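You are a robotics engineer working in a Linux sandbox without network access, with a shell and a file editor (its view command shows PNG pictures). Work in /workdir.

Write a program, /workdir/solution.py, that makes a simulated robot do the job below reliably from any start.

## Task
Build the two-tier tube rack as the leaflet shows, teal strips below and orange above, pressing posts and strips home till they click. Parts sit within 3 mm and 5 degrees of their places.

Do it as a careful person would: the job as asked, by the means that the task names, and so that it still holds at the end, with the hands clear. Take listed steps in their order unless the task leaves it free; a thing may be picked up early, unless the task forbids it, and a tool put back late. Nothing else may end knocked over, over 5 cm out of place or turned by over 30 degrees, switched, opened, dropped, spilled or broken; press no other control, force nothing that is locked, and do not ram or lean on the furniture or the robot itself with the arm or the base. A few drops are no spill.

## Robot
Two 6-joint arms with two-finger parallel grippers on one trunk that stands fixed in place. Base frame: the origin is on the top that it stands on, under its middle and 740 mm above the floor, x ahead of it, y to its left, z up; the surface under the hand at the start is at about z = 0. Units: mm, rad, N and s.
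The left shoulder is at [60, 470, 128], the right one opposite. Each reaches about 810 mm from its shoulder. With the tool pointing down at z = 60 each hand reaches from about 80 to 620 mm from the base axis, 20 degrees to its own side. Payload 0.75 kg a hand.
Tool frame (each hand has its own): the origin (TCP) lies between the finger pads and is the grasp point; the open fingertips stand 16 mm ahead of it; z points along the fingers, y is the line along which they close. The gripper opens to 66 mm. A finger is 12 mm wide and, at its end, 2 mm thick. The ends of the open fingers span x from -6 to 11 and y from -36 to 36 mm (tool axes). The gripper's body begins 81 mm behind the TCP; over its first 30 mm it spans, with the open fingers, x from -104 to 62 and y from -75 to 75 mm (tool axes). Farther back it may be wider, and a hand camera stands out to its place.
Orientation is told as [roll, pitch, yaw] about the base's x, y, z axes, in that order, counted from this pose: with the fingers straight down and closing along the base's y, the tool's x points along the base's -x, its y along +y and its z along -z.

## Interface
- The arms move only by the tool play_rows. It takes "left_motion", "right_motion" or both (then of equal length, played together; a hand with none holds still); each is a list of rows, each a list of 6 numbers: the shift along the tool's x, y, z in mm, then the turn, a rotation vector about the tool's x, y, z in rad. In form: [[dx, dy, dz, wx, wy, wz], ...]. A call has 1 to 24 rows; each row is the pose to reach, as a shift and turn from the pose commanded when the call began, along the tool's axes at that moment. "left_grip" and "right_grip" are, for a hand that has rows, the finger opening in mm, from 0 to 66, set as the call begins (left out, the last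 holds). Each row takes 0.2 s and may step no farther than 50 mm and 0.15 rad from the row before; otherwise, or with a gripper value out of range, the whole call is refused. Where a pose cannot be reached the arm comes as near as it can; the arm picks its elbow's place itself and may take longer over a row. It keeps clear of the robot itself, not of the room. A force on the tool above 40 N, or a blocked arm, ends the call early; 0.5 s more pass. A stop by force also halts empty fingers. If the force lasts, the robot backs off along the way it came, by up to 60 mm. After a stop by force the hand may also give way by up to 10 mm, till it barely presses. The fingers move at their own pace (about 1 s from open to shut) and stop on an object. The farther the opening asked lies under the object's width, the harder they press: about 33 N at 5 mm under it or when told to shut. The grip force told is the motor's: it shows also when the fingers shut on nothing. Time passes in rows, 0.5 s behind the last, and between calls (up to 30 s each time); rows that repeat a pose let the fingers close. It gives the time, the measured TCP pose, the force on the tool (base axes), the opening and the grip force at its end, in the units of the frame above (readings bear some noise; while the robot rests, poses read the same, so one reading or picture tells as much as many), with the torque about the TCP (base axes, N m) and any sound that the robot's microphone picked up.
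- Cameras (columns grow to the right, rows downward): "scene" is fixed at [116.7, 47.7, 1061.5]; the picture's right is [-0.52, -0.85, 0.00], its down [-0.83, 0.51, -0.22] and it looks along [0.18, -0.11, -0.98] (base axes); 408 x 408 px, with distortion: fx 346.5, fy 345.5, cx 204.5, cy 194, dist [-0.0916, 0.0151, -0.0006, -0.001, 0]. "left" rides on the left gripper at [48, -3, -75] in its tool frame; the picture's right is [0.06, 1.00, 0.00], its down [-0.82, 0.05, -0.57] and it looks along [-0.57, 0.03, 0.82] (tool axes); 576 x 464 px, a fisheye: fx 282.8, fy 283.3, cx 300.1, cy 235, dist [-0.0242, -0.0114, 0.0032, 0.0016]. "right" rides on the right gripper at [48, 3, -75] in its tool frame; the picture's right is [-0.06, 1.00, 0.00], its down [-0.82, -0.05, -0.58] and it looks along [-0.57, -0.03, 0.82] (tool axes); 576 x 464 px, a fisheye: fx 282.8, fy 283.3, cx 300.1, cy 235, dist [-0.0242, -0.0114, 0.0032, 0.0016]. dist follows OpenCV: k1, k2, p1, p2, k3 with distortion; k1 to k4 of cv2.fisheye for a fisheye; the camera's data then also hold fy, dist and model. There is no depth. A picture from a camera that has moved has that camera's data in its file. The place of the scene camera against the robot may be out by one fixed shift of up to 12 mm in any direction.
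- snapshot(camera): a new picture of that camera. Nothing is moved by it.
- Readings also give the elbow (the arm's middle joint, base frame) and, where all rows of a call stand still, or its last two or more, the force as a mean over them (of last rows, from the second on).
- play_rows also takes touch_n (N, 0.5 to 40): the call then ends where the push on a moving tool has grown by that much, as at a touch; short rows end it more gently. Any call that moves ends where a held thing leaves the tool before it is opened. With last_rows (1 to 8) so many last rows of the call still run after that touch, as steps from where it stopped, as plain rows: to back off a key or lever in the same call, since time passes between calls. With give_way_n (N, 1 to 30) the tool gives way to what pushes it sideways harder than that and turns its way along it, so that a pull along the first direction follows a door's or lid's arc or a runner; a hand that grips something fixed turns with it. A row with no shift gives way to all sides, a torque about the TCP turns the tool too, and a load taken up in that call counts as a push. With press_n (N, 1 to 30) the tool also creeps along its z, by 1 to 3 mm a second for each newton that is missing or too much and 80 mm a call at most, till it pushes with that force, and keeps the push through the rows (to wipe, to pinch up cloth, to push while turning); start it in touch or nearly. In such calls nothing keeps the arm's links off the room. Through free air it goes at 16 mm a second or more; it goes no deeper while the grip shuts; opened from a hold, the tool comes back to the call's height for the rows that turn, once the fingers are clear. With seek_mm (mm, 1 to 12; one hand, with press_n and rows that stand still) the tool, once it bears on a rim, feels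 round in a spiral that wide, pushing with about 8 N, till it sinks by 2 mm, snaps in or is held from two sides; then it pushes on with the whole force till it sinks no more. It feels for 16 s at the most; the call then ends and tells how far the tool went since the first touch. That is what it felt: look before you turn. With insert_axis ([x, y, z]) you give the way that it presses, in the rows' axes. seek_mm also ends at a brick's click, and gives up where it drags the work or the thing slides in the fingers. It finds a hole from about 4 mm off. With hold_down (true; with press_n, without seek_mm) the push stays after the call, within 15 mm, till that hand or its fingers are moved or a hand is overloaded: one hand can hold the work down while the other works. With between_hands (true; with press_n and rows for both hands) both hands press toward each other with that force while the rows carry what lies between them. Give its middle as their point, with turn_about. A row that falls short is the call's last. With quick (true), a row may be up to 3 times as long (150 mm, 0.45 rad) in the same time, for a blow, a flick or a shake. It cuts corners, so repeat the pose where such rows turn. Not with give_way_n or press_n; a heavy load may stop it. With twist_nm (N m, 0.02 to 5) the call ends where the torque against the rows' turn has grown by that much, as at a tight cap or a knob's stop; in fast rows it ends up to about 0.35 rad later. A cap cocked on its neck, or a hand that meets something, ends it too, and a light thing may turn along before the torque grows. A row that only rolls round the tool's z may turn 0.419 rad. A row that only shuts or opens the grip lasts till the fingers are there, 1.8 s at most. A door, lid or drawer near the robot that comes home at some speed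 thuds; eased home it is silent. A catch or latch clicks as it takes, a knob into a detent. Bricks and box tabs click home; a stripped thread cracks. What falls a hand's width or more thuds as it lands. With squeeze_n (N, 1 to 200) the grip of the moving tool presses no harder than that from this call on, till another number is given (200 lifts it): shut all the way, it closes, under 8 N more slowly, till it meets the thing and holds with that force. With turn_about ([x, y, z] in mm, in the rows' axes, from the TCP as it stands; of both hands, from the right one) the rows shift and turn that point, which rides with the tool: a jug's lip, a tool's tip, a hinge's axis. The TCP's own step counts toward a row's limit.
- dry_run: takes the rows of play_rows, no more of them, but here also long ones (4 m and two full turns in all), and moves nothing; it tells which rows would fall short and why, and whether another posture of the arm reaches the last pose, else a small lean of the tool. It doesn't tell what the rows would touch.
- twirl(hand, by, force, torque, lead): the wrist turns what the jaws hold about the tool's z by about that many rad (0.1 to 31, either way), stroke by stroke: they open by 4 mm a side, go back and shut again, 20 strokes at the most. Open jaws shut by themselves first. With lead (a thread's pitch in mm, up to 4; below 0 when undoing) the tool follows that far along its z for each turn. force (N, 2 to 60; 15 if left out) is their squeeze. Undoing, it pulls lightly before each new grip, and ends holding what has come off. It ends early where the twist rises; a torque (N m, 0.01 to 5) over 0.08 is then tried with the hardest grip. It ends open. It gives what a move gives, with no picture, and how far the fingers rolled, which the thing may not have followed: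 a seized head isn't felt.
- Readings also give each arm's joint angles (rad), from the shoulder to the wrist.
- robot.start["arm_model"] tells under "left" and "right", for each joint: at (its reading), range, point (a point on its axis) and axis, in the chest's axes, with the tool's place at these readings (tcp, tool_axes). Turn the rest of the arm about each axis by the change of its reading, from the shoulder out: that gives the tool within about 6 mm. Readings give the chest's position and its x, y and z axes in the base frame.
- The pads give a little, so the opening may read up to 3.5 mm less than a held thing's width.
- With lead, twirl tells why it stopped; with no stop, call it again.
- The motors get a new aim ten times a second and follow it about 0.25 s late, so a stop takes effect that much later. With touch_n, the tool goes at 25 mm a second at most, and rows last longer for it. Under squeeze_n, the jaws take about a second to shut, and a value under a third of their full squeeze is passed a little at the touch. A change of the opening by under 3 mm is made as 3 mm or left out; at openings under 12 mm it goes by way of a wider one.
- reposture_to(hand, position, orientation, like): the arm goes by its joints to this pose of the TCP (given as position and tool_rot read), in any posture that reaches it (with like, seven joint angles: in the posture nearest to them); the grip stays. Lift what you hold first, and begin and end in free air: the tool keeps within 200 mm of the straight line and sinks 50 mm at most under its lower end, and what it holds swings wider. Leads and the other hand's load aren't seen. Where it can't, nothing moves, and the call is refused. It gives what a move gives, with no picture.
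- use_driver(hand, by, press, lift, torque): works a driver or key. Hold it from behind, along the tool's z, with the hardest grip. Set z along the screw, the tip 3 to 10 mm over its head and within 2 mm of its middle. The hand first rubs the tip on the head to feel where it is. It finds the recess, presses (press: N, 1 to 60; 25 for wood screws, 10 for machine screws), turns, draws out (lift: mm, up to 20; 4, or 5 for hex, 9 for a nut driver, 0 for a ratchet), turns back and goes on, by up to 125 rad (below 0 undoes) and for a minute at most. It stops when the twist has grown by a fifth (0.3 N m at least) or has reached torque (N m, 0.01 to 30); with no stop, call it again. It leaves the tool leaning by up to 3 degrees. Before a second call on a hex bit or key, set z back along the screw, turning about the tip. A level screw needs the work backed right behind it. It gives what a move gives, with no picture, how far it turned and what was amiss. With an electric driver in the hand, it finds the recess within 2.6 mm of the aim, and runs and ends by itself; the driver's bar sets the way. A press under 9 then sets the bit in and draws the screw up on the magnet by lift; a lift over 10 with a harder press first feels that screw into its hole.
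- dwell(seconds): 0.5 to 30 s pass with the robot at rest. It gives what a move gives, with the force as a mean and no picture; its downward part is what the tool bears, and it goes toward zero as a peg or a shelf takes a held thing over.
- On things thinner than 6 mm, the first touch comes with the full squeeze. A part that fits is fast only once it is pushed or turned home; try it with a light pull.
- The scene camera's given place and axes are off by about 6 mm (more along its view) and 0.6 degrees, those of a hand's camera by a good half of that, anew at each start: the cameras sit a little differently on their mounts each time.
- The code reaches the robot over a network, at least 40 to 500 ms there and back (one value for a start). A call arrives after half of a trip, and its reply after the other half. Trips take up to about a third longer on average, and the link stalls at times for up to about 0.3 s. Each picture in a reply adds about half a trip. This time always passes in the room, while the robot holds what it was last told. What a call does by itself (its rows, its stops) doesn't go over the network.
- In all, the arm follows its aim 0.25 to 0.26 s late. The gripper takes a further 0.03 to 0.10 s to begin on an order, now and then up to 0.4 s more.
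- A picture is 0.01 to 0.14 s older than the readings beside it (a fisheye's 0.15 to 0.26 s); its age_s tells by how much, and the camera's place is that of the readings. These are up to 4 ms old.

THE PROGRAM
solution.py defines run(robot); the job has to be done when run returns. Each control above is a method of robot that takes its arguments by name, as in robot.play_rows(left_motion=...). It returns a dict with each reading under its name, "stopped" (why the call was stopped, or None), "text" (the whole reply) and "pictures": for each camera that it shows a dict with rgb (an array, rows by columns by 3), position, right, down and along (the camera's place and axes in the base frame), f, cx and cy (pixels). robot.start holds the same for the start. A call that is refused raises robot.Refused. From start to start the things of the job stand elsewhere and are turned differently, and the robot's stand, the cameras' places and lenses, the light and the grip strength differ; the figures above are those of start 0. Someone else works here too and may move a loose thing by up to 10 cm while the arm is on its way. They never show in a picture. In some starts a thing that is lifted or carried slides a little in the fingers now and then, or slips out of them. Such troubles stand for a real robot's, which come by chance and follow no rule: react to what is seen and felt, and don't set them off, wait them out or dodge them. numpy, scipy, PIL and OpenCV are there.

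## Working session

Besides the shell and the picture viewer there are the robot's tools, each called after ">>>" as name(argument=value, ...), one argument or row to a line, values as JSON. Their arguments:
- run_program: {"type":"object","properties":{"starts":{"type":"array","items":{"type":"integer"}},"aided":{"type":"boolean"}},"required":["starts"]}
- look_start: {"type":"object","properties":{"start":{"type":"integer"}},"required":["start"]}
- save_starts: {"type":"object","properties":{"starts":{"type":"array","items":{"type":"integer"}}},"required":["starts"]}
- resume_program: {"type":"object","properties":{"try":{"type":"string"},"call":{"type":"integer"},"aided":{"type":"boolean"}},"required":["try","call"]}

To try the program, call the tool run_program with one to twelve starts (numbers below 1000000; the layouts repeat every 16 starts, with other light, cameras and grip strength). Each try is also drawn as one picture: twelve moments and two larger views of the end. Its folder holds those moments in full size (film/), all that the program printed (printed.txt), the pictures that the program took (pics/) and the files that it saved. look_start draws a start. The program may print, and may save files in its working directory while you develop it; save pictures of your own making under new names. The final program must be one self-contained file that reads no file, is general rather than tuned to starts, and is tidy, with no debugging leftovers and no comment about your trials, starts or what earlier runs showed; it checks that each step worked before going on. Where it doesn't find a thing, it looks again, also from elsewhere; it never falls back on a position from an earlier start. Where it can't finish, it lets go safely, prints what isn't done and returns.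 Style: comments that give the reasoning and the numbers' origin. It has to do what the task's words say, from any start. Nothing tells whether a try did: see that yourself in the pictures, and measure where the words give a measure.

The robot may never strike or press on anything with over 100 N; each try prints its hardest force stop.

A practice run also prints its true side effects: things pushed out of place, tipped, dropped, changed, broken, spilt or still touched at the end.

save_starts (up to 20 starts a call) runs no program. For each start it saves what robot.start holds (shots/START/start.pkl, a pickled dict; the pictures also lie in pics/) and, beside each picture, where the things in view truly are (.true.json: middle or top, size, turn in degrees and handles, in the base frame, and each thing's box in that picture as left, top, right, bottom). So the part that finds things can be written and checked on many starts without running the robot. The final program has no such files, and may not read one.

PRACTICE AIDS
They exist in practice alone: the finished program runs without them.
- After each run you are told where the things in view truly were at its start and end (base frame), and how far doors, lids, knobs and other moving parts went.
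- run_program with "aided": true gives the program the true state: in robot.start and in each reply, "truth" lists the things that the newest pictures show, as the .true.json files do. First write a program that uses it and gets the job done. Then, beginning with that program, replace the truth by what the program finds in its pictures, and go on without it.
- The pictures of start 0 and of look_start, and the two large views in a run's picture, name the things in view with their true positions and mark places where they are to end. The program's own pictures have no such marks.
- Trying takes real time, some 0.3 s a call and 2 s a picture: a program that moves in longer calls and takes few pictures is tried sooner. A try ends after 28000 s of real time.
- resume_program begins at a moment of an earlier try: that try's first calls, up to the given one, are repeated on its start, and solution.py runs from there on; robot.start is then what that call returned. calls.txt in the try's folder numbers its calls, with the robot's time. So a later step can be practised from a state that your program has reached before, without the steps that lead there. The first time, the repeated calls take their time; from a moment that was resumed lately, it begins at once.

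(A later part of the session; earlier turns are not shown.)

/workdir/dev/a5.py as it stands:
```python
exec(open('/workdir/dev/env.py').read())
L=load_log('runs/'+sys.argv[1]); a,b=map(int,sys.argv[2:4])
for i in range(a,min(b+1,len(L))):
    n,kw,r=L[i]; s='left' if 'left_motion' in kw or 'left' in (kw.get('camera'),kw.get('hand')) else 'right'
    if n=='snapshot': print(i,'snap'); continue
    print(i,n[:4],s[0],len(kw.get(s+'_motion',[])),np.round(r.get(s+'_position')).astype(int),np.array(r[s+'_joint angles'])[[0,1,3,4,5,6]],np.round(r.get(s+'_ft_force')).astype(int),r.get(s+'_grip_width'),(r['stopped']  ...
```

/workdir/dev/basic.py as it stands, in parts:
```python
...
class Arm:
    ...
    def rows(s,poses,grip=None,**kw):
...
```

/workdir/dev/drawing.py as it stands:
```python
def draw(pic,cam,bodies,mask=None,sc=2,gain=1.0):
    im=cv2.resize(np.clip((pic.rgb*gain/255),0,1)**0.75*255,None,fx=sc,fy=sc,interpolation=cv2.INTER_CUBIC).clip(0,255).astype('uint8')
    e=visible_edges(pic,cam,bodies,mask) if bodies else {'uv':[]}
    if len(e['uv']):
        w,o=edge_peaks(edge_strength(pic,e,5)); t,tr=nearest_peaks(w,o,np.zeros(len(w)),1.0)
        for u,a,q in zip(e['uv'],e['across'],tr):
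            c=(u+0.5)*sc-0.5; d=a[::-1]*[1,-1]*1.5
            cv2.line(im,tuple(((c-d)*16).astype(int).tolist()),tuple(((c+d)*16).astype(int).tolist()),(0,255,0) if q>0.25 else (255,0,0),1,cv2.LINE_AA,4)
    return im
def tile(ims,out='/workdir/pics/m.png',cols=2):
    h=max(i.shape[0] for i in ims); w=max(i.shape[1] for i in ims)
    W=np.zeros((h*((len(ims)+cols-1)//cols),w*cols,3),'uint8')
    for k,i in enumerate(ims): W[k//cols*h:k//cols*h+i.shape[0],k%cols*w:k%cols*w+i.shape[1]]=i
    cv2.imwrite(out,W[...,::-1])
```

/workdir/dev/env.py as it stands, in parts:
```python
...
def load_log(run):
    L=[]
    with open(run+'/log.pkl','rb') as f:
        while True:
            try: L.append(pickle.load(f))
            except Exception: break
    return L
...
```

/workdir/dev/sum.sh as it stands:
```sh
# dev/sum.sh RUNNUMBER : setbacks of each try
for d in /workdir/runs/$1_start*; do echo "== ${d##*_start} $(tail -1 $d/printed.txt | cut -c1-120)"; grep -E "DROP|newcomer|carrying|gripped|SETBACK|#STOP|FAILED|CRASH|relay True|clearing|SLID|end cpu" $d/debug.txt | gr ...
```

```bash
cd /workdir; bash dev/sum.sh 025 200 2>&1 | cut -c1-110 | awk '/^== /{s=$2; n=0} {n++} (s==81 && n>22 && n<62) || (s==82 && n>22 && n<52) || (s==85 && n>22 && n<34) || (s==86 && n>22 && n<40) || /^== /'; cat dev/pic.py dev/snaps.py | head -50
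```

```text
== 80 Not done: a teal strip could not be put in (stopped in row 14 (right hand): the force on the tool passed
== 81 Not done: a post could not be put in (stopped in row 7 (right hand): the force on the tool passed its li
472 DROP teal strip [258.  87.  63.] rack [ 67. 147.  63.]
474 SETBACK the part has slipped out of the fingers
861 SETBACK a post does not go in
884 DROP post [ 317. -390.  121.] rack [-405.   54.  121.]
886 SETBACK the part has slipped out of the fingers
891   newcomer 0.95 0.03 [ 193.8 -692.8   27. ] [ 312.8 -703.1    4. ]
893 SETBACK a post is no longer where it was
898   newcomer 0.51 -0.0 [  54.6 -700.2    4. ] [ 172.1 -694.1    4. ]
901 SETBACK a post is no longer where it was
907   newcomer 0.59 0.07 [ 328.8 -665.6   42. ] [ 303.4 -557.5   35. ]
907     carrying 24.8
912     gripped 0.0 [35.3  1.3  1.8] [ 1.5 -0.5  3.1]
913 SETBACK the part has slipped out of the fingers
918   newcomer 0.72 -0.0 [ 201.2 -704.7    4. ] [ 318.8 -701.6    4. ]
920 SETBACK a post is no longer where it was
925   newcomer 0.35 0.06 [ 282.6 -493.2   98. ] [ 178.2 -474.1   85. ]
925     carrying 5.4
929     gripped 0.0 [ 0.8 -1.1  0.2] [ 5.6 -2.2  1.4]
930 SETBACK the part has slipped out of the fingers
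935   newcomer 0.81 -0.0 [ 188.5 -696.9    4. ] [ 306.1 -696.9    4. ]
937 SETBACK a post is no longer where it was
942   newcomer 0.86 0.32 [ 353.9 -534.8  164. ] [ 270.5 -471.8  179. ]
942     carrying 5.4
950     gripped 0.0 [2.7 0.6 3.5] [ 2.  -1.9  0.2]
951 SETBACK the part has slipped out of the fingers
956   newcomer 0.28 -0.0 [ 357.9 -670.2    4. ] [ 318.6 -559.3    4. ]
959 SETBACK a post is no longer where it was
964   newcomer 0.83 0.04 [ 174.2 -703.     4. ] [ 291.9 -703.     4. ]
966 SETBACK a post is no longer where it was
971   newcomer 0.83 0.26 [ 323.9 -663.6   54. ] [ 299.8 -540.6   92. ]
971     carrying 32.4
972   #STOP stopped in row 7 (right hand): the force on the tool passed its limit at 40 N (the readi
977     carrying 32.0
978   #STOP stopped in row 7 (right hand): the force on the tool passed its limit at 42 N (the readi
983     carrying 32.0
984   #STOP stopped in row 7 (right hand): the force on the tool passed its limit at 44 N (the readi
989     carrying 32.0
990   #STOP stopped in row 17 (right hand): the force on the tool passed its limit at 43 N (the read
995     carrying 32.1
== 82 Not done: a post could not be put in (stopped in row 10 (right hand): the force on the tool passed its l
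422   relay True 5.8 left [165.   0.   0.]
426     carrying 2.7
431     gripped 13.1 [25.9 -0.3  1. ] [ 1.7 -0.5  4. ]
440   newcomer 0.85 1.0 [590.  308.5   4. ] [500.4 402.9   4. ]
440   relay True 3.2 left [165.   0.   0.]
457   relay True 3.2 left [165.  40.   0.]
467   relay True 3.2 left [165.  80.   0.]
482 DROP teal strip [166.  80.  28.] rack [ 68. 250.  28.]
484 SETBACK the part has slipped out of the fingers
489   newcomer 0.96 1.0 [169.1  16.6   4. ] [162.2 146.5   4. ]
512 DROP teal strip [ 407. -110.   81.] rack [-111.    1.   81.]
514 SETBACK the part has slipped out of the fingers
519   newcomer 0.9 1.9 [ 459.8 -162.7   16. ] [ 334.3 -129.2   19. ]
523     carrying 2.6
527     gripped 13.1 [-27.5  -0.3   0.1] [1.5 2.2 5.6]
543   newcomer 0.91 1.05 [ 555.9 -415.9    4. ] [ 461.6 -326.3    4. ]
614 DROP post [373.   2. 122.] rack [ -1.  41. 122.]
616 SETBACK the part has slipped out of the fingers
621   newcomer 0.84 0.01 [ 254.9 -679.1    4. ] [ 372.4 -679.1    4. ]
623 SETBACK a post is no longer where it was
628   newcomer 0.81 -0.0 [ -24.6 -706.8    4. ] [ -46.  -591.2    4. ]
629   #STOP None ["right hand out of reach, approached as far as the arm can: row 12 (row 12: the ar
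631 SETBACK a post is no longer where it was
636   newcomer 0.93 0.4 [ 252.3 -659.2   42. ] [ 364.9 -656.8   48. ]
636     carrying 32.0
637   #STOP stopped in row 10 (right hand): the force on the tool passed its limit at 43 N (the read
642     carrying 32.0
643   #STOP stopped in row 10 (right hand): the force on the tool passed its limit at 44 N (the read
648     carrying 32.0
== 84 Not done: a teal strip could not be put in (the fingers did not close on the part). Not built in: 5 x tu
== 85 Not done: a rail could not be put in (stopped in row 11 (right hand): the force on the tool passed its l
707 SETBACK a rail lies the other way round
712   relay True 3.2 right [200. -40.   0.]
722 DROP rail [ 532. -383.   32.] rack [403. 161.  32.]
724 SETBACK the part has slipped out of the fingers
730   newcomer 0.98 0.73 [ 511.9 -484.3   14. ] [ 617.9 -346.1   14. ]
730   relay True 3.0 right [130.  80.   0.]
738   relay True 3.0 right [165.  40.   0.]
743 SETBACK a rail is no longer where it was
749   newcomer 0.36 0.09 [ 405.9 -533.3  101. ] [ 273.8 -413.5  163. ]
749     carrying 3.4
754     gripped 0.0 [ 0.8  1.1 -1.1] [1.2 0.7 0.8]
== 86 Not done: a post could not be put in (the part has slipped out of the fingers). Not built in: 5 x tube, 
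530 SETBACK a post is no longer where it was
535   newcomer 0.95 0.04 [240.  402.3  18. ] [267.  515.7  14. ]
538 SETBACK a post is no longer where it was
544   newcomer 0.99 0.18 [216.1 416.4  14. ] [233.9 529.8  23. ]
547 SETBACK a post is no longer where it was
   (+1)
578   newcomer 0.84 -0.0 [263.1 399.4   4. ] [287.6 514.8   4. ]
581 SETBACK a post is no longer where it was
587   newcomer 0.97 0.06 [209.  413.3  27. ] [245.9 526.8   4. ]
590 SETBACK a post is no longer where it was
596   newcomer 0.79 -0.0 [254.  387.3   4. ] [275.5 503.2   4. ]
599 SETBACK a post is no longer where it was
605   newcomer 0.67 0.03 [213.  414.2  25. ] [243.2 526.7  16. ]
607 SETBACK a post is no longer where it was
612   newcomer 0.91 0.05 [255.6 394.5   4. ] [277.1 510.4   4. ]
615 SETBACK a post is no longer where it was
621   newcomer 0.78 -0.0 [227.5 407.9   4. ] [249.  523.8   4. ]
# pic.py RUN call... : montage of the logged snapshots
import pickle,sys,cv2,numpy as np,argparse
a=argparse.ArgumentParser(); a.add_argument('run'); a.add_argument('calls',type=int,nargs='+'); a.add_argument('-s',type=float,default=1.0); a.add_argument('-c',type=int,default=3); a=a.parse_args()
f=open(f'/workdir/runs/{a.run}/log.pkl','rb'); ims=[]
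for i in range(max(a.calls)+1):
    n,kw,r=pickle.load(f)
    if i in a.calls:
        for k,v in (r.get('pictures') or {}).items():
            if n=='snapshot':
                im=cv2.resize(cv2.imdecode(v['rgb'],1)[...,::-1],None,fx=a.s,fy=a.s,interpolation=cv2.INTER_CUBIC); cv2.putText(im,str(i),(5,20),0,0.7,(0,255,255),2); ims.append(im)
while len(ims)%a.c: ims.append(0*ims[0])
cv2.imwrite('/workdir/pics/m.png',np.vstack([np.hstack(ims[i:i+a.c]) for i in range(0,len(ims),a.c)]))
# snaps.py RUN a b : the call numbers of snapshots
import pickle,sys
f=open(f'/workdir/runs/{sys.argv[1]}/log.pkl','rb'); o=[]
for i in range(int(sys.argv[3])+1):
    n,kw,r=pickle.load(f)
    if i>=int(sys.argv[2]) and n=='snapshot': o.append(i)
print(*o)
```

```bash
cd /workdir; cat dev/env.py; cat dev/replay.py; cat dev/edit.py; cat dev/build.py; for a in "81 862 892" "82 575 622" "86 480 513" "80 215 251"; do set -- $a; python3 dev/snaps.py 025_start$1 $2 $3; done
```

```text
import glob,pickle,sys,json,time
for _f in sorted(glob.glob('/workdir/src/*.py')): exec(compile(open(_f).read(),_f,'exec'))
np.set_printoptions(precision=2,suppress=True,linewidth=170)
exec(open('/workdir/dev/drawing.py').read())
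def load_log(run):
    L=[]
    with open(run+'/log.pkl','rb') as f:
        while True:
            try: L.append(pickle.load(f))
            except Exception: break
    return L
def unpack(p):
    p=dict(p); p['rgb']=cv2.imdecode(p['rgb'],1); return p
class _U(pickle.Unpickler):
    def persistent_load(s,n): return None if n=='robot' else globals()[n]
def load_state(run,k): return _U(open(f'/workdir/runs/{run}/state{k}.pkl','rb')).load()[0]
from PIL import Image
# python3 dev/replay.py RUN : replays a run with its own solution.py and saves the vision cases
import sys,os,pickle,copy,tempfile,numpy as np,cv2
run_dir=os.path.abspath('/workdir/runs/'+sys.argv[1])
L=[]
with open(run_dir+'/log.pkl','rb') as f:
    while True:
        try: L.append(pickle.load(f))
        except Exception: break
def unpack(r):
    r=dict(r)
    if r.get('pictures'): r['pictures']={k:dict(v,rgb=cv2.imdecode(v['rgb'],1)) for k,v in r['pictures'].items()}
    return r
class Refused(Exception): pass
class End(BaseException): pass
class Fake:
    Refused=Refused
    def __init__(s): s.start=unpack(L[0][2]); s.n=0
    def __getattr__(s,name):
        def call(**kw):
            s.n+=1
            if s.n>=len(L) or L[s.n][0]!=name: raise End(f'{s.n} {name}')
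            return unpack(L[s.n][2])
        return call
src=open(run_dir+'/solution.py').read().split('# ---- development only')[0]
G={'__name__':'sol'}; exec(compile(src,'sol','exec'),G)
G['say']=lambda *a:None
fake=Fake(); cases=[]
def common(job,shot):
    arm=shot.arm
    n=fake.n
    while L[n][0]!='snapshot': n-=1
    return dict(run=sys.argv[1],n=n,side=arm.side,camera=shot.camera.copy(),cov=shot.cov.copy(),mount=arm.mount.copy(),opening=arm.opening,white=arm.white.copy(),tool=arm.true_pose(),
        rack=job.calibration.rack,loose=[(t.kind,t.place.copy()) for t in job.loose],built=[(t.kind,t.place.copy()) for t in job.built],truth=L[n][2].get('truth'),pic=L[n][2]['pictures'][arm.side])
J=G['Job']
_r,_s=J.refit,J.sight_load
def refit(job,thing,shot,*a,**k):
    c=common(job,shot); c.update(what='refit',kind=thing.kind,place=thing.place.copy(),index=job.loose.index(thing),args=a,ok=False); cases.append(c)
    x=_r(job,thing,shot,*a,**k); c.update(ok=True,after=thing.place.copy()); return x
def sight_load(job,arm,shot):
    c=common(job,shot); c.update(what='load',kind=arm.load.kind,place=arm.load.place.copy(),lcov=arm.load.cov.copy(),lid=id(arm.load)); cases.append(c); keep.append(arm.load)
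    x=_s(job,arm,shot); c.update(after=arm.load.place.copy()); return x
keep=[]
_k=J.sight_rack
def sight_rack(job,shot,others=(),least=50):
    x=_k(job,shot,others,least)
    if job.built or others:
        c=common(job,shot); c.update(what='rack',kind=others[0].kind if others else None,ok=x,loaded=shot.arm.load and shot.arm.load.kind,least=least,place=others[0].place.copy() if others else None); cases.append(c)
    return x
J.sight_rack=sight_rack
J.refit,J.sight_load=refit,sight_load
cv2.setNumThreads(1)
try: G['run'](fake)
except End as e: print('end at',e,'of',len(L))
print(sys.argv[1],len(cases),fake.n,len(L))
pickle.dump(cases,open(run_dir+'/cases.pkl','wb'))
def edit(p,*pairs):
    p='/workdir/src/'+p; s=open(p).read()
    for a,b in pairs:
        key=a[0] if isinstance(a,tuple) else a
        if s.count(key)!=1: print('!!! NOT APPLIED',p,repr(key[:70]),s.count(key)); continue
        if isinstance(a,tuple):
            i=s.index(a[0]); j=s.index(a[1],i) if a[1] else len(s); s=s[:i]+b+s[j:]
        else: s=s.replace(a,b)
    open(p,'w').write(s)
import sys,glob,argparse
# python3 dev/build.py [--final] [--last STEP] [--resume RUN STEP] [extra files] -> solution.py
a=argparse.ArgumentParser(); a.add_argument('extra',nargs='*'); a.add_argument('--last',type=int,default=99); a.add_argument('--resume',nargs=2); a.add_argument('--final',action='store_true'); a=a.parse_args()
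s=''.join(open(p).read() for p in sorted(glob.glob('/workdir/src/*.py'))+a.extra)
if not a.final:
    s+=open('/workdir/dev/trace.py').read()+f"_LAST={a.last}\n_RESUME={(a.resume[0],int(a.resume[1])) if a.resume else None}\n"
open('/workdir/solution.py','w').write(s); compile(s,'solution.py','exec')
865 873 874 875 877 879 889 890 891
576 578 580 599 600 601 603 605 613 619 620 621
492 493 494 496 499 510 511 512
216 218 233 234 235 237 239 248 249 250
```

```bash
cd /workdir; cat > dev/wpic.py <<'E'
# wpic.py RUN before_call after_call [RUN before after ...]: the scene picture after, and the three differences
import pickle,sys,cv2,numpy as np
A=sys.argv[1:]; rows=[]
for run,b,a in zip(A[::3],A[1::3],A[2::3]):
    b,a=int(b),int(a); f=open(f'/workdir/runs/{run}/log.pkl','rb'); P={}
    for i in range(a+3):
        n,kw,r=pickle.load(f)
        if n=='snapshot' and (b<=i<b+3 or i>=a): P[i]=cv2.imdecode(list(r['pictures'].values())[0]['rgb'],1)[...,::-1]
    ims=[P[a]]+[np.clip(128+2*(P[a+k].astype(int)-P[b+k]),0,255).astype(np.uint8) for k in range(3)]
    rows.append(np.hstack([cv2.resize(im,(int(im.shape[1]*408/im.shape[0]),408)) for im in ims]))
cv2.imwrite('/workdir/pics/m.png',np.vstack(rows))
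E
python3 dev/wpic.py 025_start81 873 889 025_start82 599 619 025_start86 492 510 025_start80 233 248; grep -A1 -E "^(89[0-9]|88[0-9]) " runs/025_start81/debug.txt | grep -v cand | head -20 | cut -c1-150
```

```text
881     at grasp [-0.   0.3  0.8] [1.3 0.7 4.2] 25.6
882     closed 11.2 29.8 [0.  0.3 0.4]
884 DROP post [ 317. -390.  121.] rack [-405.   54.  121.]
886 SETBACK the part has slipped out of the fingers
891     rack 410 0.81 0.79 [ 0.9 -1.5 -0.7]
891     rack 425 0.76 0.7 [ 2.2 -2.1 -1.6]
891   newcomer 0.95 0.03 [ 193.8 -692.8   27. ] [ 312.8 -703.1    4. ]
891 post [ 0.   0.   0.1 27.1] right [ 253.3 -697.9   15.5] cost 29.5 seat [105. -87.  71.] grasp [ 0.6  0.  -0.8] [-46.4   0.    7.6]
891   relay False 29.5 right [494.  107.4  71. ]
893       rod 0 0 []
893     refit 0.0 [0. 0. 0.] [ 253.3 -697.9   15.5] [-10.8   0. ]
893 SETBACK a post is no longer where it was
898     rack 410 0.81 0.78 [ 0.1 -0.1  0. ]
898     rack 425 0.78 0.72 [ 0.6 -0.8 -0.9]
898   newcomer 0.51 -0.0 [  54.6 -700.2    4. ] [ 172.1 -694.1    4. ]
898 post [ 0.   0.   0.1 35.2] right [ 113.4 -697.2    4. ] cost 35.9 seat [105. -87.  71.] grasp [ 0.6  0.  -0.8] [-49.7   0.   12.1]
898   relay False 35.9 right [494.4 107.8  71. ]
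901       rod 0 0 []
```

View /workdir/pics/m.png

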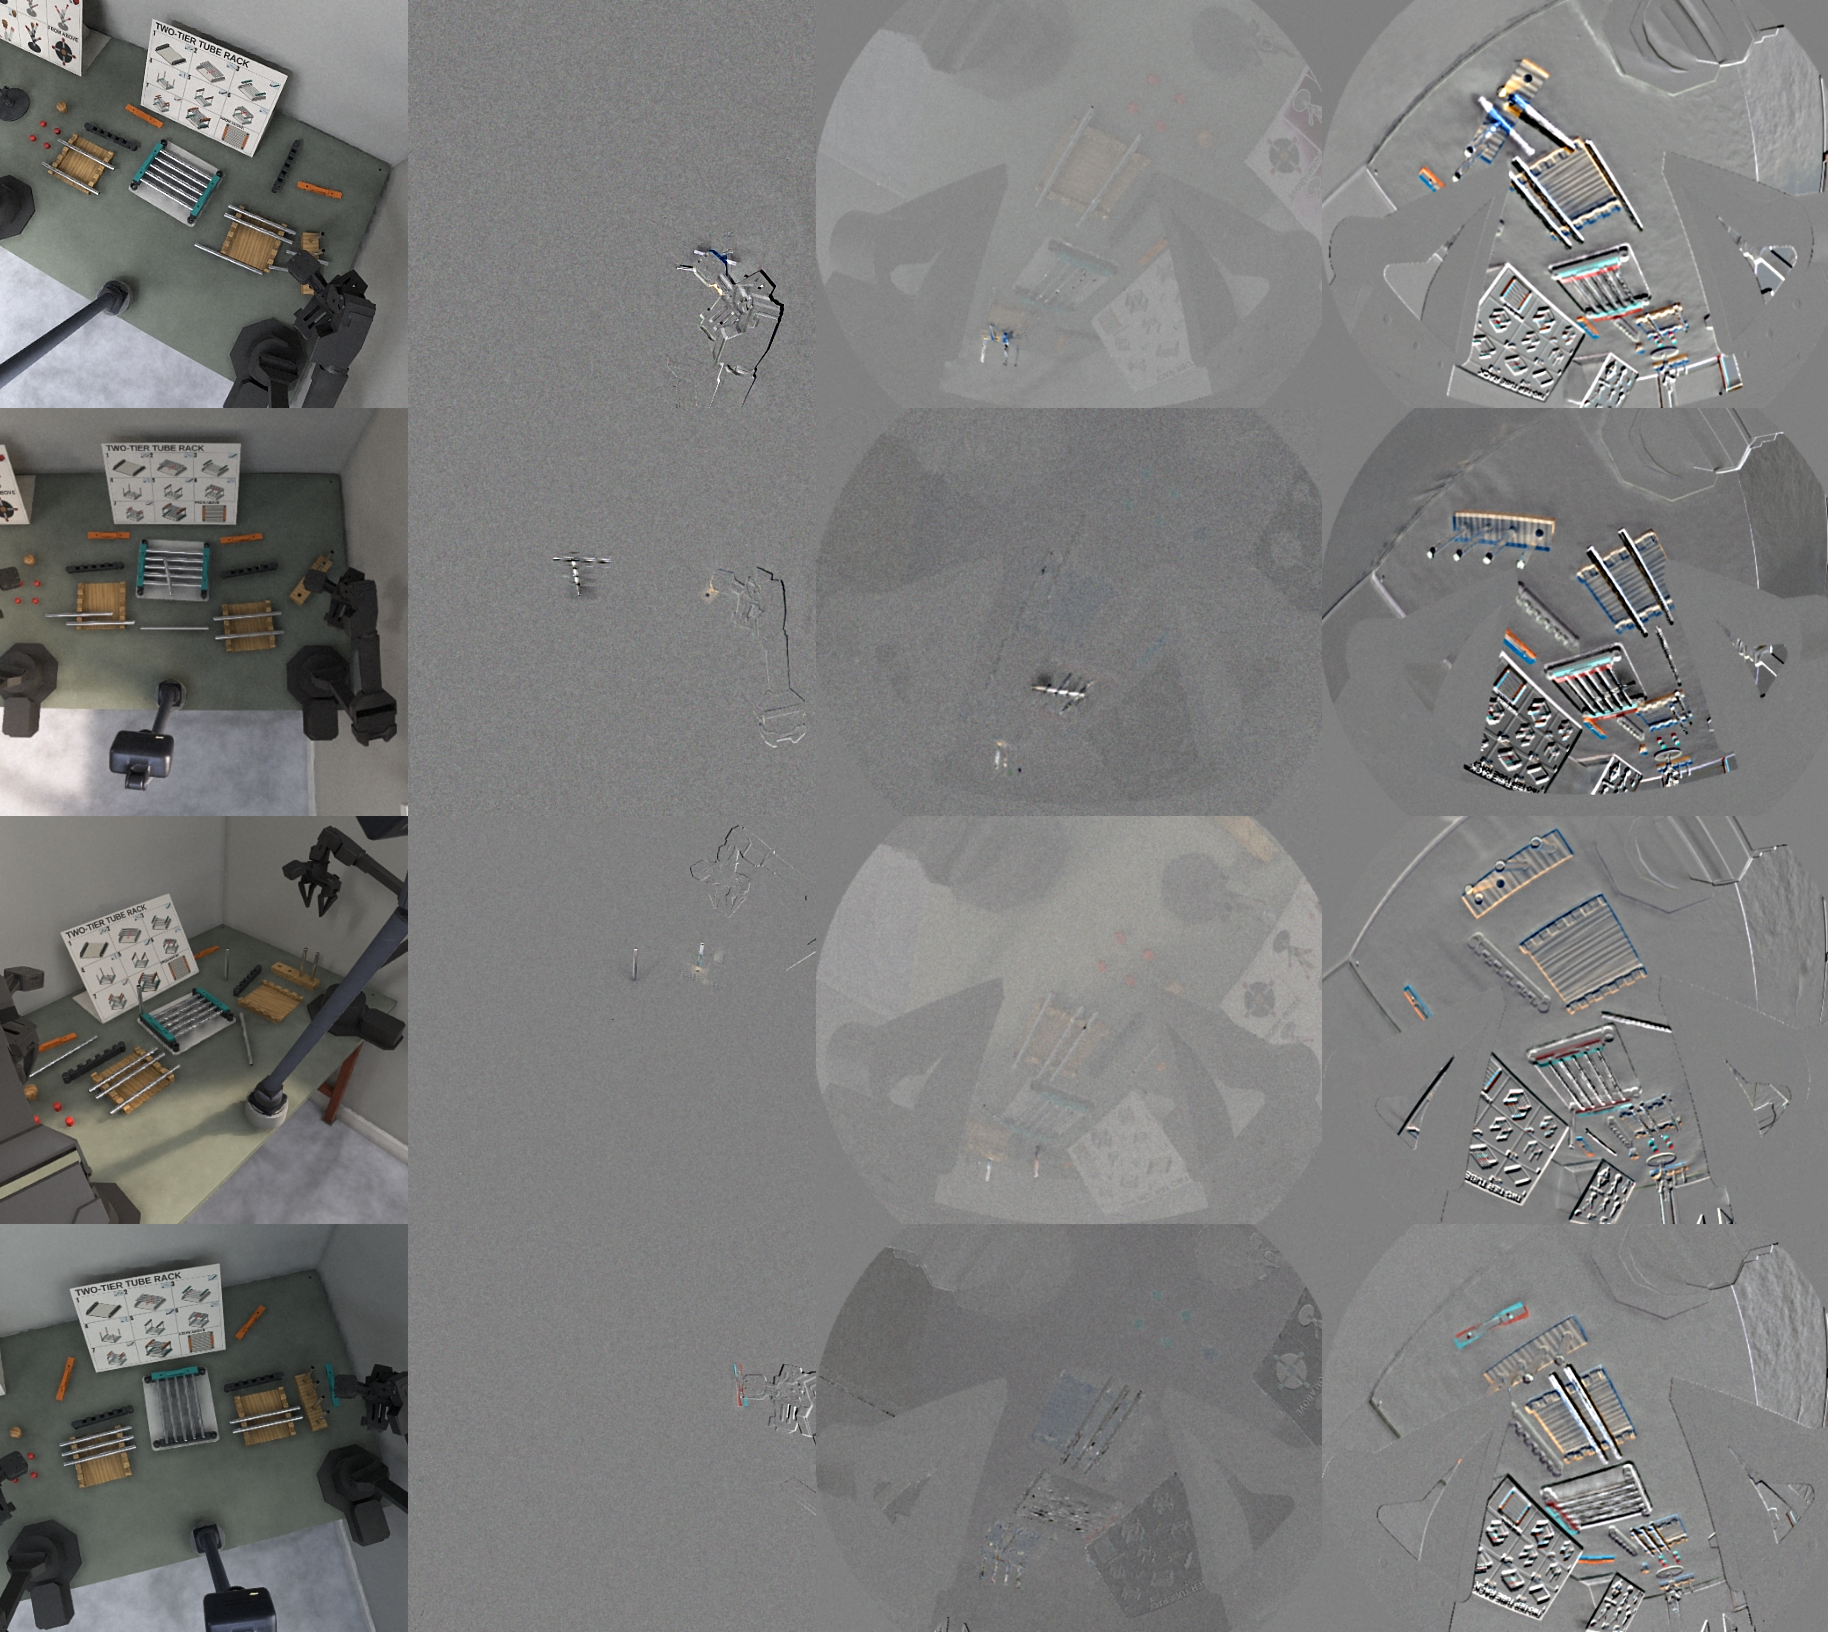

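```bash
cd /workdir; python3 dev/a5.py 025_start85 755 762; grep -E "^(69[0-9]|70[0-9]|73[0-9]|74[0-4]) " runs/025_start85/debug.txt | grep -v -E "cand|rack " | cut -c1-150; echo; grep -E "^(35[0-9]|36[0-9]|37[0-9]) " runs/025_start84/debug.txt | grep -v -E "cand|rack " | cut -c1-150
```

```text
755 play r 4 [ 339 -471  189] [-0.02 -0.25  1.97  0.03  1.43 -2.49] [ 1  0 -4] 0.0  []
756 play r 4 [ 339 -471  235] [-0.02 -0.26  1.83  0.03  1.58 -2.48] [-3  0 -4] 0.0  []
757 play r 11 [ 214 -438  331] [ 0.2  -0.61  1.76  0.01  1.96 -1.02] [ 2 -2 -4] 66.0  []
758 snap
759 snap
760 snap
761 play r 24 [ 205 -533  325] [-0.33 -0.56  1.75 -0.07  2.   -0.99] [-1  2  1] 66.0 in row 11 (right hand): the force on the tool passed its limit []
762 play r 4 [ 220 -535  370] [-0.31 -0.48  1.54 -0.07  2.09 -1.  ] [ -8   9 -12] 66.0  []
695   newcomer 0.75 1.12 [ 512.  -463.5    4. ] [ 611.5 -323.7   21. ]
695 rail [40] left [ 561.8 -393.6    0. ] cost inf seat [-105.    0.  118.] grasp [ 0.  0. -1.] [ 3.3  0.  19. ]
695   relay True 3.0 right [130.  80.   0.]
699     rests 0 [1130 1653  681  623 1067  651] [ 537.  -385.7    0. ]
703 rail [40] left [ 537.  -385.7    0. ] cost inf seat [-105.    0.  118.] grasp [ 0.  0. -1.] [ 3.3  0.  19. ]
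703   relay True 3.0 right [165.   0.   0.]
705       edges 192 0.66 0.77
705     refit 0.86 [-1.9  2.4  1.2] [ 535.1 -383.2    1.2] [ 0.  -0.4]
707       edges 114 0.56 0.74
707     refit 0.64 [-0.3  0.2 -1. ] [ 534.8 -383.     0.2] [-0.2  0.4]
707 SETBACK a rail lies the other way round
730   newcomer 0.98 0.73 [ 511.9 -484.3   14. ] [ 617.9 -346.1   14. ]
730 rail [40] left [ 564.9 -415.2    0. ] cost inf seat [-105.    0.  118.] grasp [ 0.  0. -1.] [ 3.3  0.  19. ]
730   relay True 3.0 right [130.  80.   0.]
734     rests 0 [2127 1694 1574 2079 1967 2087] [ 547.1 -398.8    0. ]
738 rail [40] left [ 547.1 -398.8    0. ] cost inf seat [-105.    0.  118.] grasp [ 0.  0. -1.] [ 3.3  0.  19. ]
738   relay True 3.0 right [165.  40.   0.]
740       edges 162 0.18 0.2
740     refit 0.42 [ 0.2  2.  -5.2] [ 547.3 -396.8   -5.2] [2.1 0.1]
743       edges 115 0.21 0.13
743     refit -0.31 [ 0.5 -0.2 -0.8] [ 547.8 -397.    -5.9] [1.6 0.1]
743 SETBACK a rail is no longer where it was

350   newcomer 0.87 1.95 [267.2  -8.2   4. ] [220.5 113.3   4. ]
350 teal strip [0.2] left [243.8  52.6   0. ] cost 0.2 seat [105.    0.   30.5] grasp [ 0.  0. -1.] [ 3.3  0.  24.7]
354     rests 0 [6414 4452 4462 5789 5531] [238.7  61.3   0. ]
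358 teal strip [-4.8] left [238.7  61.3   0. ] cost 0.2 seat [105.    0.   30.5] grasp [ 0.  0. -1.] [ 3.3  0.  24.7]
360       edges 114 0.74
360     refit 0 [-3.1  1.8  5.8] [235.6  63.1   5.8] [0.4 0.1]
362       edges 114 0.75
362     refit 0.92 [0.  0.2 0. ] [235.6  63.3   5.8] [0.4 0.1]
365     at grasp [ 0.3 -0.6 -0.5] [ 0.7 -1.   7. ] 16.6
366     closed 0.0 26.1 [ 0.8 -0.7 -0.6]
367     closed 0.0 25.8 [ 0.7 -0.7 -0.2]
368 SETBACK the fingers did not close on the part
377 teal strip [0.4] left [234.7  64.7   1.3] cost 0.4 seat [105.    0.   30.5] grasp [-0.2  0.  -1. ] [ 6.   0.  24.8]
```

```bash
cd /workdir; awk '$1>=690 && $1<=880' runs/025_start81/debug.txt | grep -v -E "cand|rack |sink|over " | cut -c1-170 | awk 'NR<=22 || NR%6==0' | head -50
```

```text
691     load  (46, 0.61, 27, array([-0. , -0. ,  0.3, -0. , -0.4, -0. ])) (46, 0.65, 28, array([-0.2, -0. ,  0.3, -0. , -0.4, -0. ]))
695       down [ 4.  -1.6 18.6] [-1.9 -3.8  2.8]
698     load  (46, 0.63, 30, array([-0.1, -0. ,  0.3,  0. , -0.4, -0. ])) (46, 0.61, 30, array([ 0.1, -0. ,  0.3, -0. , -0.5, -0. ]))
705       down [-1.1  1.4 18.7] [ -6.4 -12.1   0.9]
708     load  (46, 0.67, 28, array([-0.1, -0. ,  0. ,  0. , -0. , -0. ])) (46, 0.7, 29, array([-0.5, -0. ,  0.2,  0. ,  0.1, -0. ]))
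715       down [-0.7 -3.5 19.5] [-0.4 -1.6  4.5]
718     load  (46, 0.65, 33, array([-0.1,  0. , -0.1, -0. ,  0.2, -0. ])) (46, 0.65, 33, array([-0.1,  0. , -0. , -0. ,  0.2, -0. ]))
725       down [ 5.8  0.1 22. ] [2.6 3.  3.8]
728     load  (46, 0.65, 29, array([-0., -0., -0.,  0.,  0., -0.])) (46, 0.65, 29, array([-0., -0., -0.,  0.,  0., -0.]))
733       down [-2.9  0.5 19.1] [ -7.7 -14.6   3.2]
736     load  (48, 0.65, 29, array([-0.1, -0. ,  0.3, -0. , -0.3, -0. ])) (47, 0.62, 29, array([-0.2, -0. ,  0.3, -0. , -0.3, -0. ]))
741       down [ 2.3 -3.6 19. ] [ -9.6 -14.8   0.8]
744     load  (48, 0.69, 33, array([-0.2,  0. ,  0.2, -0. , -0.2, -0. ])) (48, 0.71, 32, array([-0.7,  0. ,  0.4, -0. , -0.1, -0. ]))
749       down [ 2.   2.5 19.5] [ -9.9 -15.1   3.7]
753     load  (48, 0.75, 34, array([ 0.1, -0. , -0. ,  0. , -0.2, -0. ])) (48, 0.75, 34, array([ 0.2, -0. , -0.1,  0. , -0.2, -0. ]))
755     load  (48, 0.67, 30, array([-0.1, -0. ,  0.1, -0. , -0.1, -0. ])) (48, 0.65, 29, array([-0.1, -0. ,  0.2, -0. , -0.1, -0. ]))
757     load  (48, 0.67, 30, array([-0.1, -0. ,  0. , -0. , -0. , -0. ])) (48, 0.67, 31, array([-0.3, -0. ,  0.1, -0. ,  0. , -0. ]))
764       down [ 1.  -1.2 18.6] [-2.5 -5.9  3.9]
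767     load  (50, 0.7, 31, array([-0. , -0. ,  0.3, -0. , -0.4, -0. ])) (50, 0.7, 31, array([-0. , -0. ,  0.3, -0. , -0.4, -0. ]))
772       down [ 1.  -0.7 19.1] [2.4 2.7 4. ]
775     load  (50, 0.68, 32, array([-0. , -0. ,  0.1, -0. , -0. , -0. ])) (50, 0.68, 32, array([-0.1, -0. ,  0.1, -0. , -0. , -0. ]))
779       down [ 2.2 -1.7 23.3] [-0.1 -0.9  3.4]
788       down [ 1.6  0.4 18.7] [-10.  -14.3   1.7]
810       down [ 0.1  0.6 20.1] [3.4 1.9 4.5]
838       down [-3.9  0.2 19. ] [ -9.  -13.9   2.3]
865     load  (48, 0.54, 28, array([0. , 0. , 0.2, 0. , 0.2, 0. ])) (48, 0.54, 29, array([0.3, 0. , 0.1, 0. , 0.1, 0. ]))
```

```bash
cd /workdir; sed -n 60,174p src/c_shapes.py; ls runs/025_start81/fit07[0-6]* | head -30; python3 dev/snaps.py 025_start84 351 365;  python3 dev/snaps.py 025_start85 731 744; ls dev
```

```text
def strip_shape(hue):
    """A strip along y, with the rib that serves as its handle."""
    s = Shape(hue)
    for a, b, low, top, n in ((9.95, 72.0, 1.5, 8.1, 26), (5.6, 27.8, 7.0, 13.7, 10)):
        s.box((-a, -b, low), (a, b, top))
        for k in (1, -1):
            s.line((k * a, -b, top), (k * a, b, top), -k * X, -Z, n, CREASE)
            s.line((1 - a, k * b, top), (a - 1, k * b, top), -k * Y, -Z, int(a * 0.8), CREASE)
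    for k in (1, -1):
        s.line((k * 9.95, -72, 1.5), (k * 9.95, 72, 1.5), 6.6 * Z, -k * X, 13)
        s.line((-9, k * 72, 1.5), (9, k * 72, 1.5), 6.6 * Z, -k * Y, 4)
        s.arc((0, k * PIN_Y, 8.1), 3.0, (1, 0), (0, -1), 10, RECESS)
    return s


def rod_shape(length, top_only=False):
    """A tube or post along z, about its middle."""
    s = Shape(STEEL)
    s.cylinder(0, 0, TUBE_RADIUS, -length / 2, length / 2, 0 if top_only else int(length / 5))
    for k in (1,) if top_only else (1, -1):
        s.arc((0, 0, k * length / 2), TUBE_RADIUS, (0, -k), (-1, 0), 16)
        s.arc((0, 0, k * length / 2), 5.35, (1, 0), (0, -k), 16, RECESS)
    return s


def sleeve_shape(length):
    """A rod in the rack, a little too thick: it also blots out the rack's edges right beside it."""
    s = Shape(STEEL)
    s.cylinder(0, 0, TUBE_RADIUS + 1.5, -length / 2 - 1.5, length / 2 + 1.5)
    return s


PLATE, LOWER_RAIL, UPPER_RAIL = plate_shape(), rail_shape(False), rail_shape(True)
STRIPS = {hue: strip_shape(hue) for hue in HUE}
TUBE, POST = rod_shape(TUBE_LENGTH), rod_shape(POST_LENGTH)


def rail_place(side, height):
    """A rail on the rack's side +1 or -1, its pockets facing inward."""
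    return pose((side * RAIL_X, 0, height), rot_z(0 if side > 0 else np.pi))


def standing_at(x, y):
    """The place of an upright post."""
    return pose((x, y, POST_FOOT + POST_LENGTH / 2), rot_y(-np.pi / 2))


BASE = [(PLATE, pose())] + [(LOWER_RAIL, rail_place(side, PLATE_TOP)) for side in (1, -1)]

# A loose part's own axes: x along it, z up from its underside (a rod's: from its middle line); a rail's
# back wall is on the -y side.
ALONG = pose(rotation=rot_z(-np.pi / 2))
PIECES = {"tube": [(TUBE, pose(rotation=rot_y(np.pi / 2)))], "post": [(POST, pose(rotation=rot_y(np.pi / 2)))],
          "teal strip": [(STRIPS[TEAL], ALONG)], "orange strip": [(STRIPS[ORANGE], ALONG)],
          "rail": [(UPPER_RAIL, ALONG)]}
LENGTH = {"tube": TUBE_LENGTH, "post": POST_LENGTH, "teal strip": 144.0, "orange strip": 144.0, "rail": 194.0}
RODS = ("tube", "post")
FACINGS = {kind: (0, np.pi) if kind == "rail" else (0,) for kind in PIECES}     # a rail's pockets may face either way
SLEEVES = {kind: [(sleeve_shape(LENGTH[kind]), pose(rotation=rot_y(np.pi / 2)))] for kind in RODS}
# Seen from above, a standing post mirrors the ground around it all the way up; only its top shows well.
STANDING_POST = [(rod_shape(POST_LENGTH, top_only=True), pose(rotation=rot_y(np.pi / 2)))]

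# After a fall, a strip or a rail may rest on another side of its cross-section: (half width, height) of its
# corners, and the rolls about its length at which its middle of mass is over a side.
SECTIONS = {"strip": ([(9.95, 0), (9.95, 8.1), (5.6, 13.7)], (0, 90, -90, 128, -128)),
            "rail": ([(9.95, 0), (9.95, RAIL_TOP)], (0, 90, -90))}


def resting_ways(kind, place):
    """The ways in which a part may lie where it would lie upright at this place: (roll, place, cross-section's corners)."""
    if kind in RODS:
        return [(0, place, None)]
    half, rolls = SECTIONS[kind.split()[-1]]
    ways = []
    for roll in np.radians(rolls):
        corners = np.array([(0, k * y, z) for y, z in half for k in (1, -1)]) @ rot_x(roll).T
        shift = -np.array([0, (corners[:, 1].min() + corners[:, 1].max()) / 2, corners[:, 2].min()])
        for turn in FACINGS[kind]:
            ways.append((roll, place @ pose(shift, rot_x(roll) @ rot_z(turn)), corners + shift))
    return ways


# ---------------------------------------------------------------- the fingers
# Tool axes, with y counted from the fingertip's inner edge; triangulated from pictures at several openings.

TIP = 16.0              # the fingertips stand this far ahead of the TCP
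FINGERTIPS = np.array([(3.3, 0, TIP)])      # midway between them
FINGER_OUTLINE = np.array([(8.3, 0, TIP), (8.3, 1.7, TIP), (19.2, 25.8, -38.5), (28, 27, -47), (31, 29, -58),
                           (20, 70, -70), (-45, 60, -85), (-45, 12, -85), (-27.1, 7.1, -54), (-1.6, 0, TIP)])
KNUCKLE_OUTLINE = np.array([(20, 7, -39), (28.5, 7, -48), (28.5, 27, -48), (20, 27, -60), (20, 9, -60)])


def finger_shape(k):
    s, outline = Shape(FINGER), FINGER_OUTLINE * [1, k, 1]
    s.line(outline[0] - 0.5 * X, outline[-1] + 0.5 * X, k * Y, k * Y, 6)
    s.line(outline[-1], 0.15 * outline[-1] + 0.85 * outline[-2], k * Y, k * Y, 24)
    s.line(outline[1], 0.3 * outline[1] + 0.7 * outline[2], -X, -X, 16)
    return s


def fingers(opening):
    return [(finger_shape(k), pose((0, k * opening / 2, 0))) for k in (1, -1)]


def finger_mask(picture, mount, opening):
    """The pixels that the fingers hide, with a margin of 3."""
    mask = np.zeros((picture.height, picture.width), np.uint8)
    for k in (1, -1):
        for outline in (FINGER_OUTLINE, KNUCKLE_OUTLINE):
            corners = (outline + [0, opening / 2, 0]) * [1, k, 1]
            points = np.linspace(corners, np.roll(corners, -1, 0), 8, endpoint=False, axis=1).reshape(-1, 3)
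            cv2.fillPoly(mask, [np.rint(picture.pixels(apply(inverse(mount), points))).astype(np.int32)], 1)
    return cv2.dilate(mask, cv2.getStructuringElement(cv2.MORPH_ELLIPSE, (7, 7)))
runs/025_start81/fit0708_0.jpg
runs/025_start81/fit0708_1.jpg
runs/025_start81/fit0708_2.jpg
runs/025_start81/fit0718_0.jpg
runs/025_start81/fit0718_1.jpg
runs/025_start81/fit0718_2.jpg
runs/025_start81/fit0728_0.jpg
runs/025_start81/fit0728_1.jpg
runs/025_start81/fit0728_2.jpg
runs/025_start81/fit0736_0.jpg
runs/025_start81/fit0736_1.jpg
runs/025_start81/fit0736_2.jpg
runs/025_start81/fit0744_0.jpg
runs/025_start81/fit0744_1.jpg
runs/025_start81/fit0744_2.jpg
runs/025_start81/fit0753_0.jpg
runs/025_start81/fit0753_1.jpg
runs/025_start81/fit0753_2.jpg
runs/025_start81/fit0755_0.jpg
runs/025_start81/fit0755_1.jpg
runs/025_start81/fit0755_2.jpg
runs/025_start81/fit0757_0.jpg
runs/025_start81/fit0757_1.jpg
runs/025_start81/fit0757_2.jpg
runs/025_start81/fit0767_0.jpg
runs/025_start81/fit0767_1.jpg
runs/025_start81/fit0767_2.jpg
352 354 356 357 358 360 362
732 734 736 737 738 740 743
a1.py
a2.py
a3.py
a4.py
a5.py
a6.py
an1.py
an2.py
ba0.py
ba1.py
ba2.py
ba3.py
basic.py
build.py
cache.py
cal1.py
cal2.py
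cams0.pkl
cams1.pkl
cams2.pkl
cams3.pkl
cases.py
clicks.py
d1.py
d2.py
d3.py
dist.py
drawing.py
drops.py
edit.py
env.py
f1.py
f2.py
f3.py
fing26.pkl
fit.py
geo.py
geo10.pkl
joints.py
kin.py
lay.py
mont.py
ortho.py
p1.py
p2.py
pic.py
replay.out
replay.py
rod.py
s1.py
s2.py
shapes.py
slips.py
snaps.py
sum.sh
t1.py
t10.py
t2.py
t3.py
t4.py
t5.py
t6.py
t7.py
t8.py
t9.py
t_base.py
trace.py
tt.py
v1.py
v10.py
v11.py
v12.py
v13.py
v14.py
v15.py
v16.py
v17.py
v2.py
v3.py
v4.py
v5.py
v6.py
v7.py
v8.py
v9.py
vis.py
wpic.py
x1.py
x2.py
x3.py
x4.py
x5.py
x_drop.py
x_slip.py
x_top.py
```

```bash
cd /workdir; python3 - <<'E'
import cv2,numpy as np,pickle
def snap(run,calls):
    f=open(f'/workdir/runs/{run}/log.pkl','rb'); o=[]
    for i in range(max(calls)+1):
        n,kw,r=pickle.load(f)
        if i in calls: o.append(cv2.imdecode(list(r['pictures'].values())[0]['rgb'],1)[...,::-1])
    return o
a=[cv2.resize(cv2.imread(f'runs/025_start81/{n}.jpg'),(576,464)) for n in ('fit0755_0','fit0757_0','fit0757_1')]
b=snap('025_start84',[352,362])+snap('025_start85',[732])
cv2.imwrite('pics/m.png',np.vstack([np.hstack(a),np.hstack(b)]))
E
awk '$1>=625 && $1<=690' runs/025_start81/debug.txt | grep -v -E "cand|sink|over " | cut -c1-170 | head -20; awk '$1>=753 && $1<=768' runs/025_start81/debug.txt | grep -E "rack " | cut -c1-170
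```

```text
626       edges 24 0.67
626     refit 0 [ 0.3  0.5 -0.2] [ 332.1 -479.1   70.8] [57.3  0. ]
628       edges 25 0.76
628     refit 0 [0.4 0.4 0. ] [ 332.5 -478.7   70.8] [57.3  0. ]
631     at grasp [ 0.5  0.7 -0.7] [ 5.2  3.9 -0.6] 25.6
632     closed 11.2 29.7 [ 0.1  0.1 -0.9]
635     rack 409 0.83 0.8 [ 0.5 -1.6  0.4]
635     load  (43, 0.51, 24, array([-0.9, -0. ,  0.3,  0.1,  0.2,  0.1])) (43, 0.51, 26, array([-1.4, -0. ,  0.4,  0.1,  0.3,  0.1]))
637     rack 30 0.57 0.43 [-0.4  0.2 -0. ]
637     load  (43, 0.72, 34, array([-0.1, -0. ,  0.2, -0. ,  0. , -0. ])) (42, 0.81, 34, array([-0.3, -0. ,  0.3, -0. ,  0. , -0. ]))
639     rack 49 0.67 0.58 [ 0.3  0.1 -0. ]
639     load  (43, 0.7, 31, array([-0.2,  0.1,  0.1, -0. , -0. ,  0. ])) (43, 0.7, 32, array([-0.7,  0.1,  0.4, -0. , -0. ,  0. ]))
646       down [ 1.1 -0.8 19.3] [-2.  -3.2  2.3]
649     rack 48 0.71 0.67 [-0.  -0.   0.1]
649     load  (43, 0.7, 32, array([-0. ,  0. ,  0.1, -0. , -0.1, -0. ])) (43, 0.67, 32, array([ 0.1,  0. ,  0.1, -0. , -0.1, -0. ]))
657       down [ 0.4 -1.7 16.5] [1.1 2.8 4. ]
660     rack 46 0.63 0.49 [0.  0.2 0. ]
660     load  (41, 0.71, 25, array([ 0.2, -0. , -0.2, -0. , -0.1, -0. ])) (38, 0.66, 20, array([ 0.7, -0. , -0. , -0. , -0.5, -0. ]))
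667       down [ 2.4 -2.3 22.8] [2.6 2.8 4.1]
670     rack 47 0.68 0.59 [-0.3  0.1  0.1]
753     rack 335 0.87 0.84 [ 0.7 -0.7  0.5]
755     rack 47 0.7 0.64 [-0.8  0.4 -0.1]
757     rack 48 0.6 0.55 [0.5 0.3 0.1]
767     rack 46 0.65 0.55 [-0.5 -0.4  0.2]
```

View /workdir/pics/m.png

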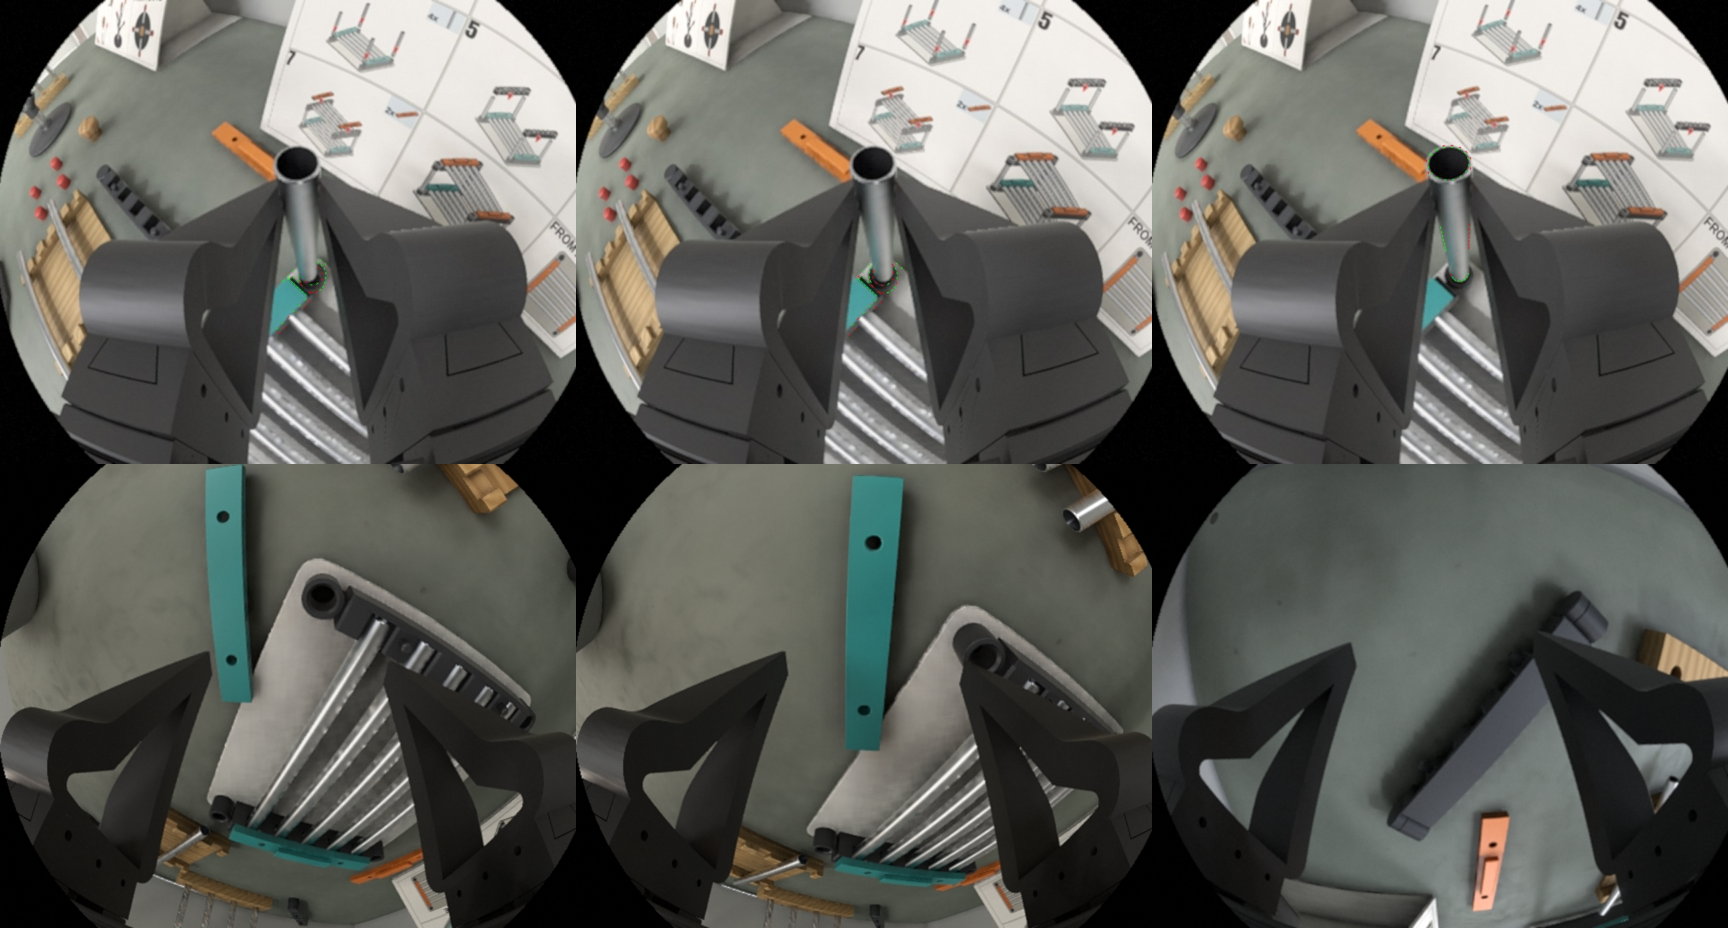

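```bash
cd /workdir; awk '$1>=640 && $1<=680' runs/025_start81/debug.txt | grep -E "sink|over |down" | cut -c1-100 | head -34; python3 - <<'E'
exec(open('/workdir/dev/env.py').read())
L=load_log('runs/025_start81')
for i in (639,646,649,657,660,667,695,757,764):
    n,kw,r=L[i]; t=r.get('truth')
    if t:
        print(i,n,[(x.get('name'),np.round(x.get('middle',x.get('top')),1).tolist(),x.get('turn')) for x in t if 'post' in str(x.get('name')) and np.array(x.get('middle',x.get('top')))[2]>75 or 'base' in str(x.get('name'))], np.round(r.get('right_joint angles',[]),2))
print(L[639][2]['truth'][0])
E
```

```text
644     over [0. 0. 0.] [-0.5  0.9 20.7]
645         sink 1.7 4.7 -2.0
646         sink -0.3 4.7 2.3
646       down [ 1.1 -0.8 19.3] [-2.  -3.2  2.3]
654     over [-0.  0.  0.] [ 0.7 -0.2 23.8]
655         sink 3.6 4.7 -0.4
656         sink 4.1 4.7 -1.0
657         sink -0.5 4.7 4.0
657       down [ 0.4 -1.7 16.5] [1.1 2.8 4. ]
665     over [ 0.1 -1.3  0. ] [ 1.7 -1.8 27.5]
666         sink 5.3 4.7 -2.2
667         sink -0.7 4.7 4.1
667       down [ 2.4 -2.3 22.8] [2.6 2.8 4.1]
675     over [1.1 1.5 0. ] [ 3.8 -0.3 30.4]
676         sink 6.4 4.7 -2.4
677         sink 1.2 4.7 0.7
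677       down [ 3.4  0.2 22.7] [-5.7 -8.8  0.7]Traceback (most recent call last):
  File "<stdin>", line 6, in <module>
    return _wrapfunc(a, 'round', decimals=decimals, out=out)
    return _wrapit(obj, method, *args, **kwds)
    result = getattr(arr, method)(*args, **kwds)
TypeError: unsupported operand type(s) for *: 'NoneType' and 'float'
```

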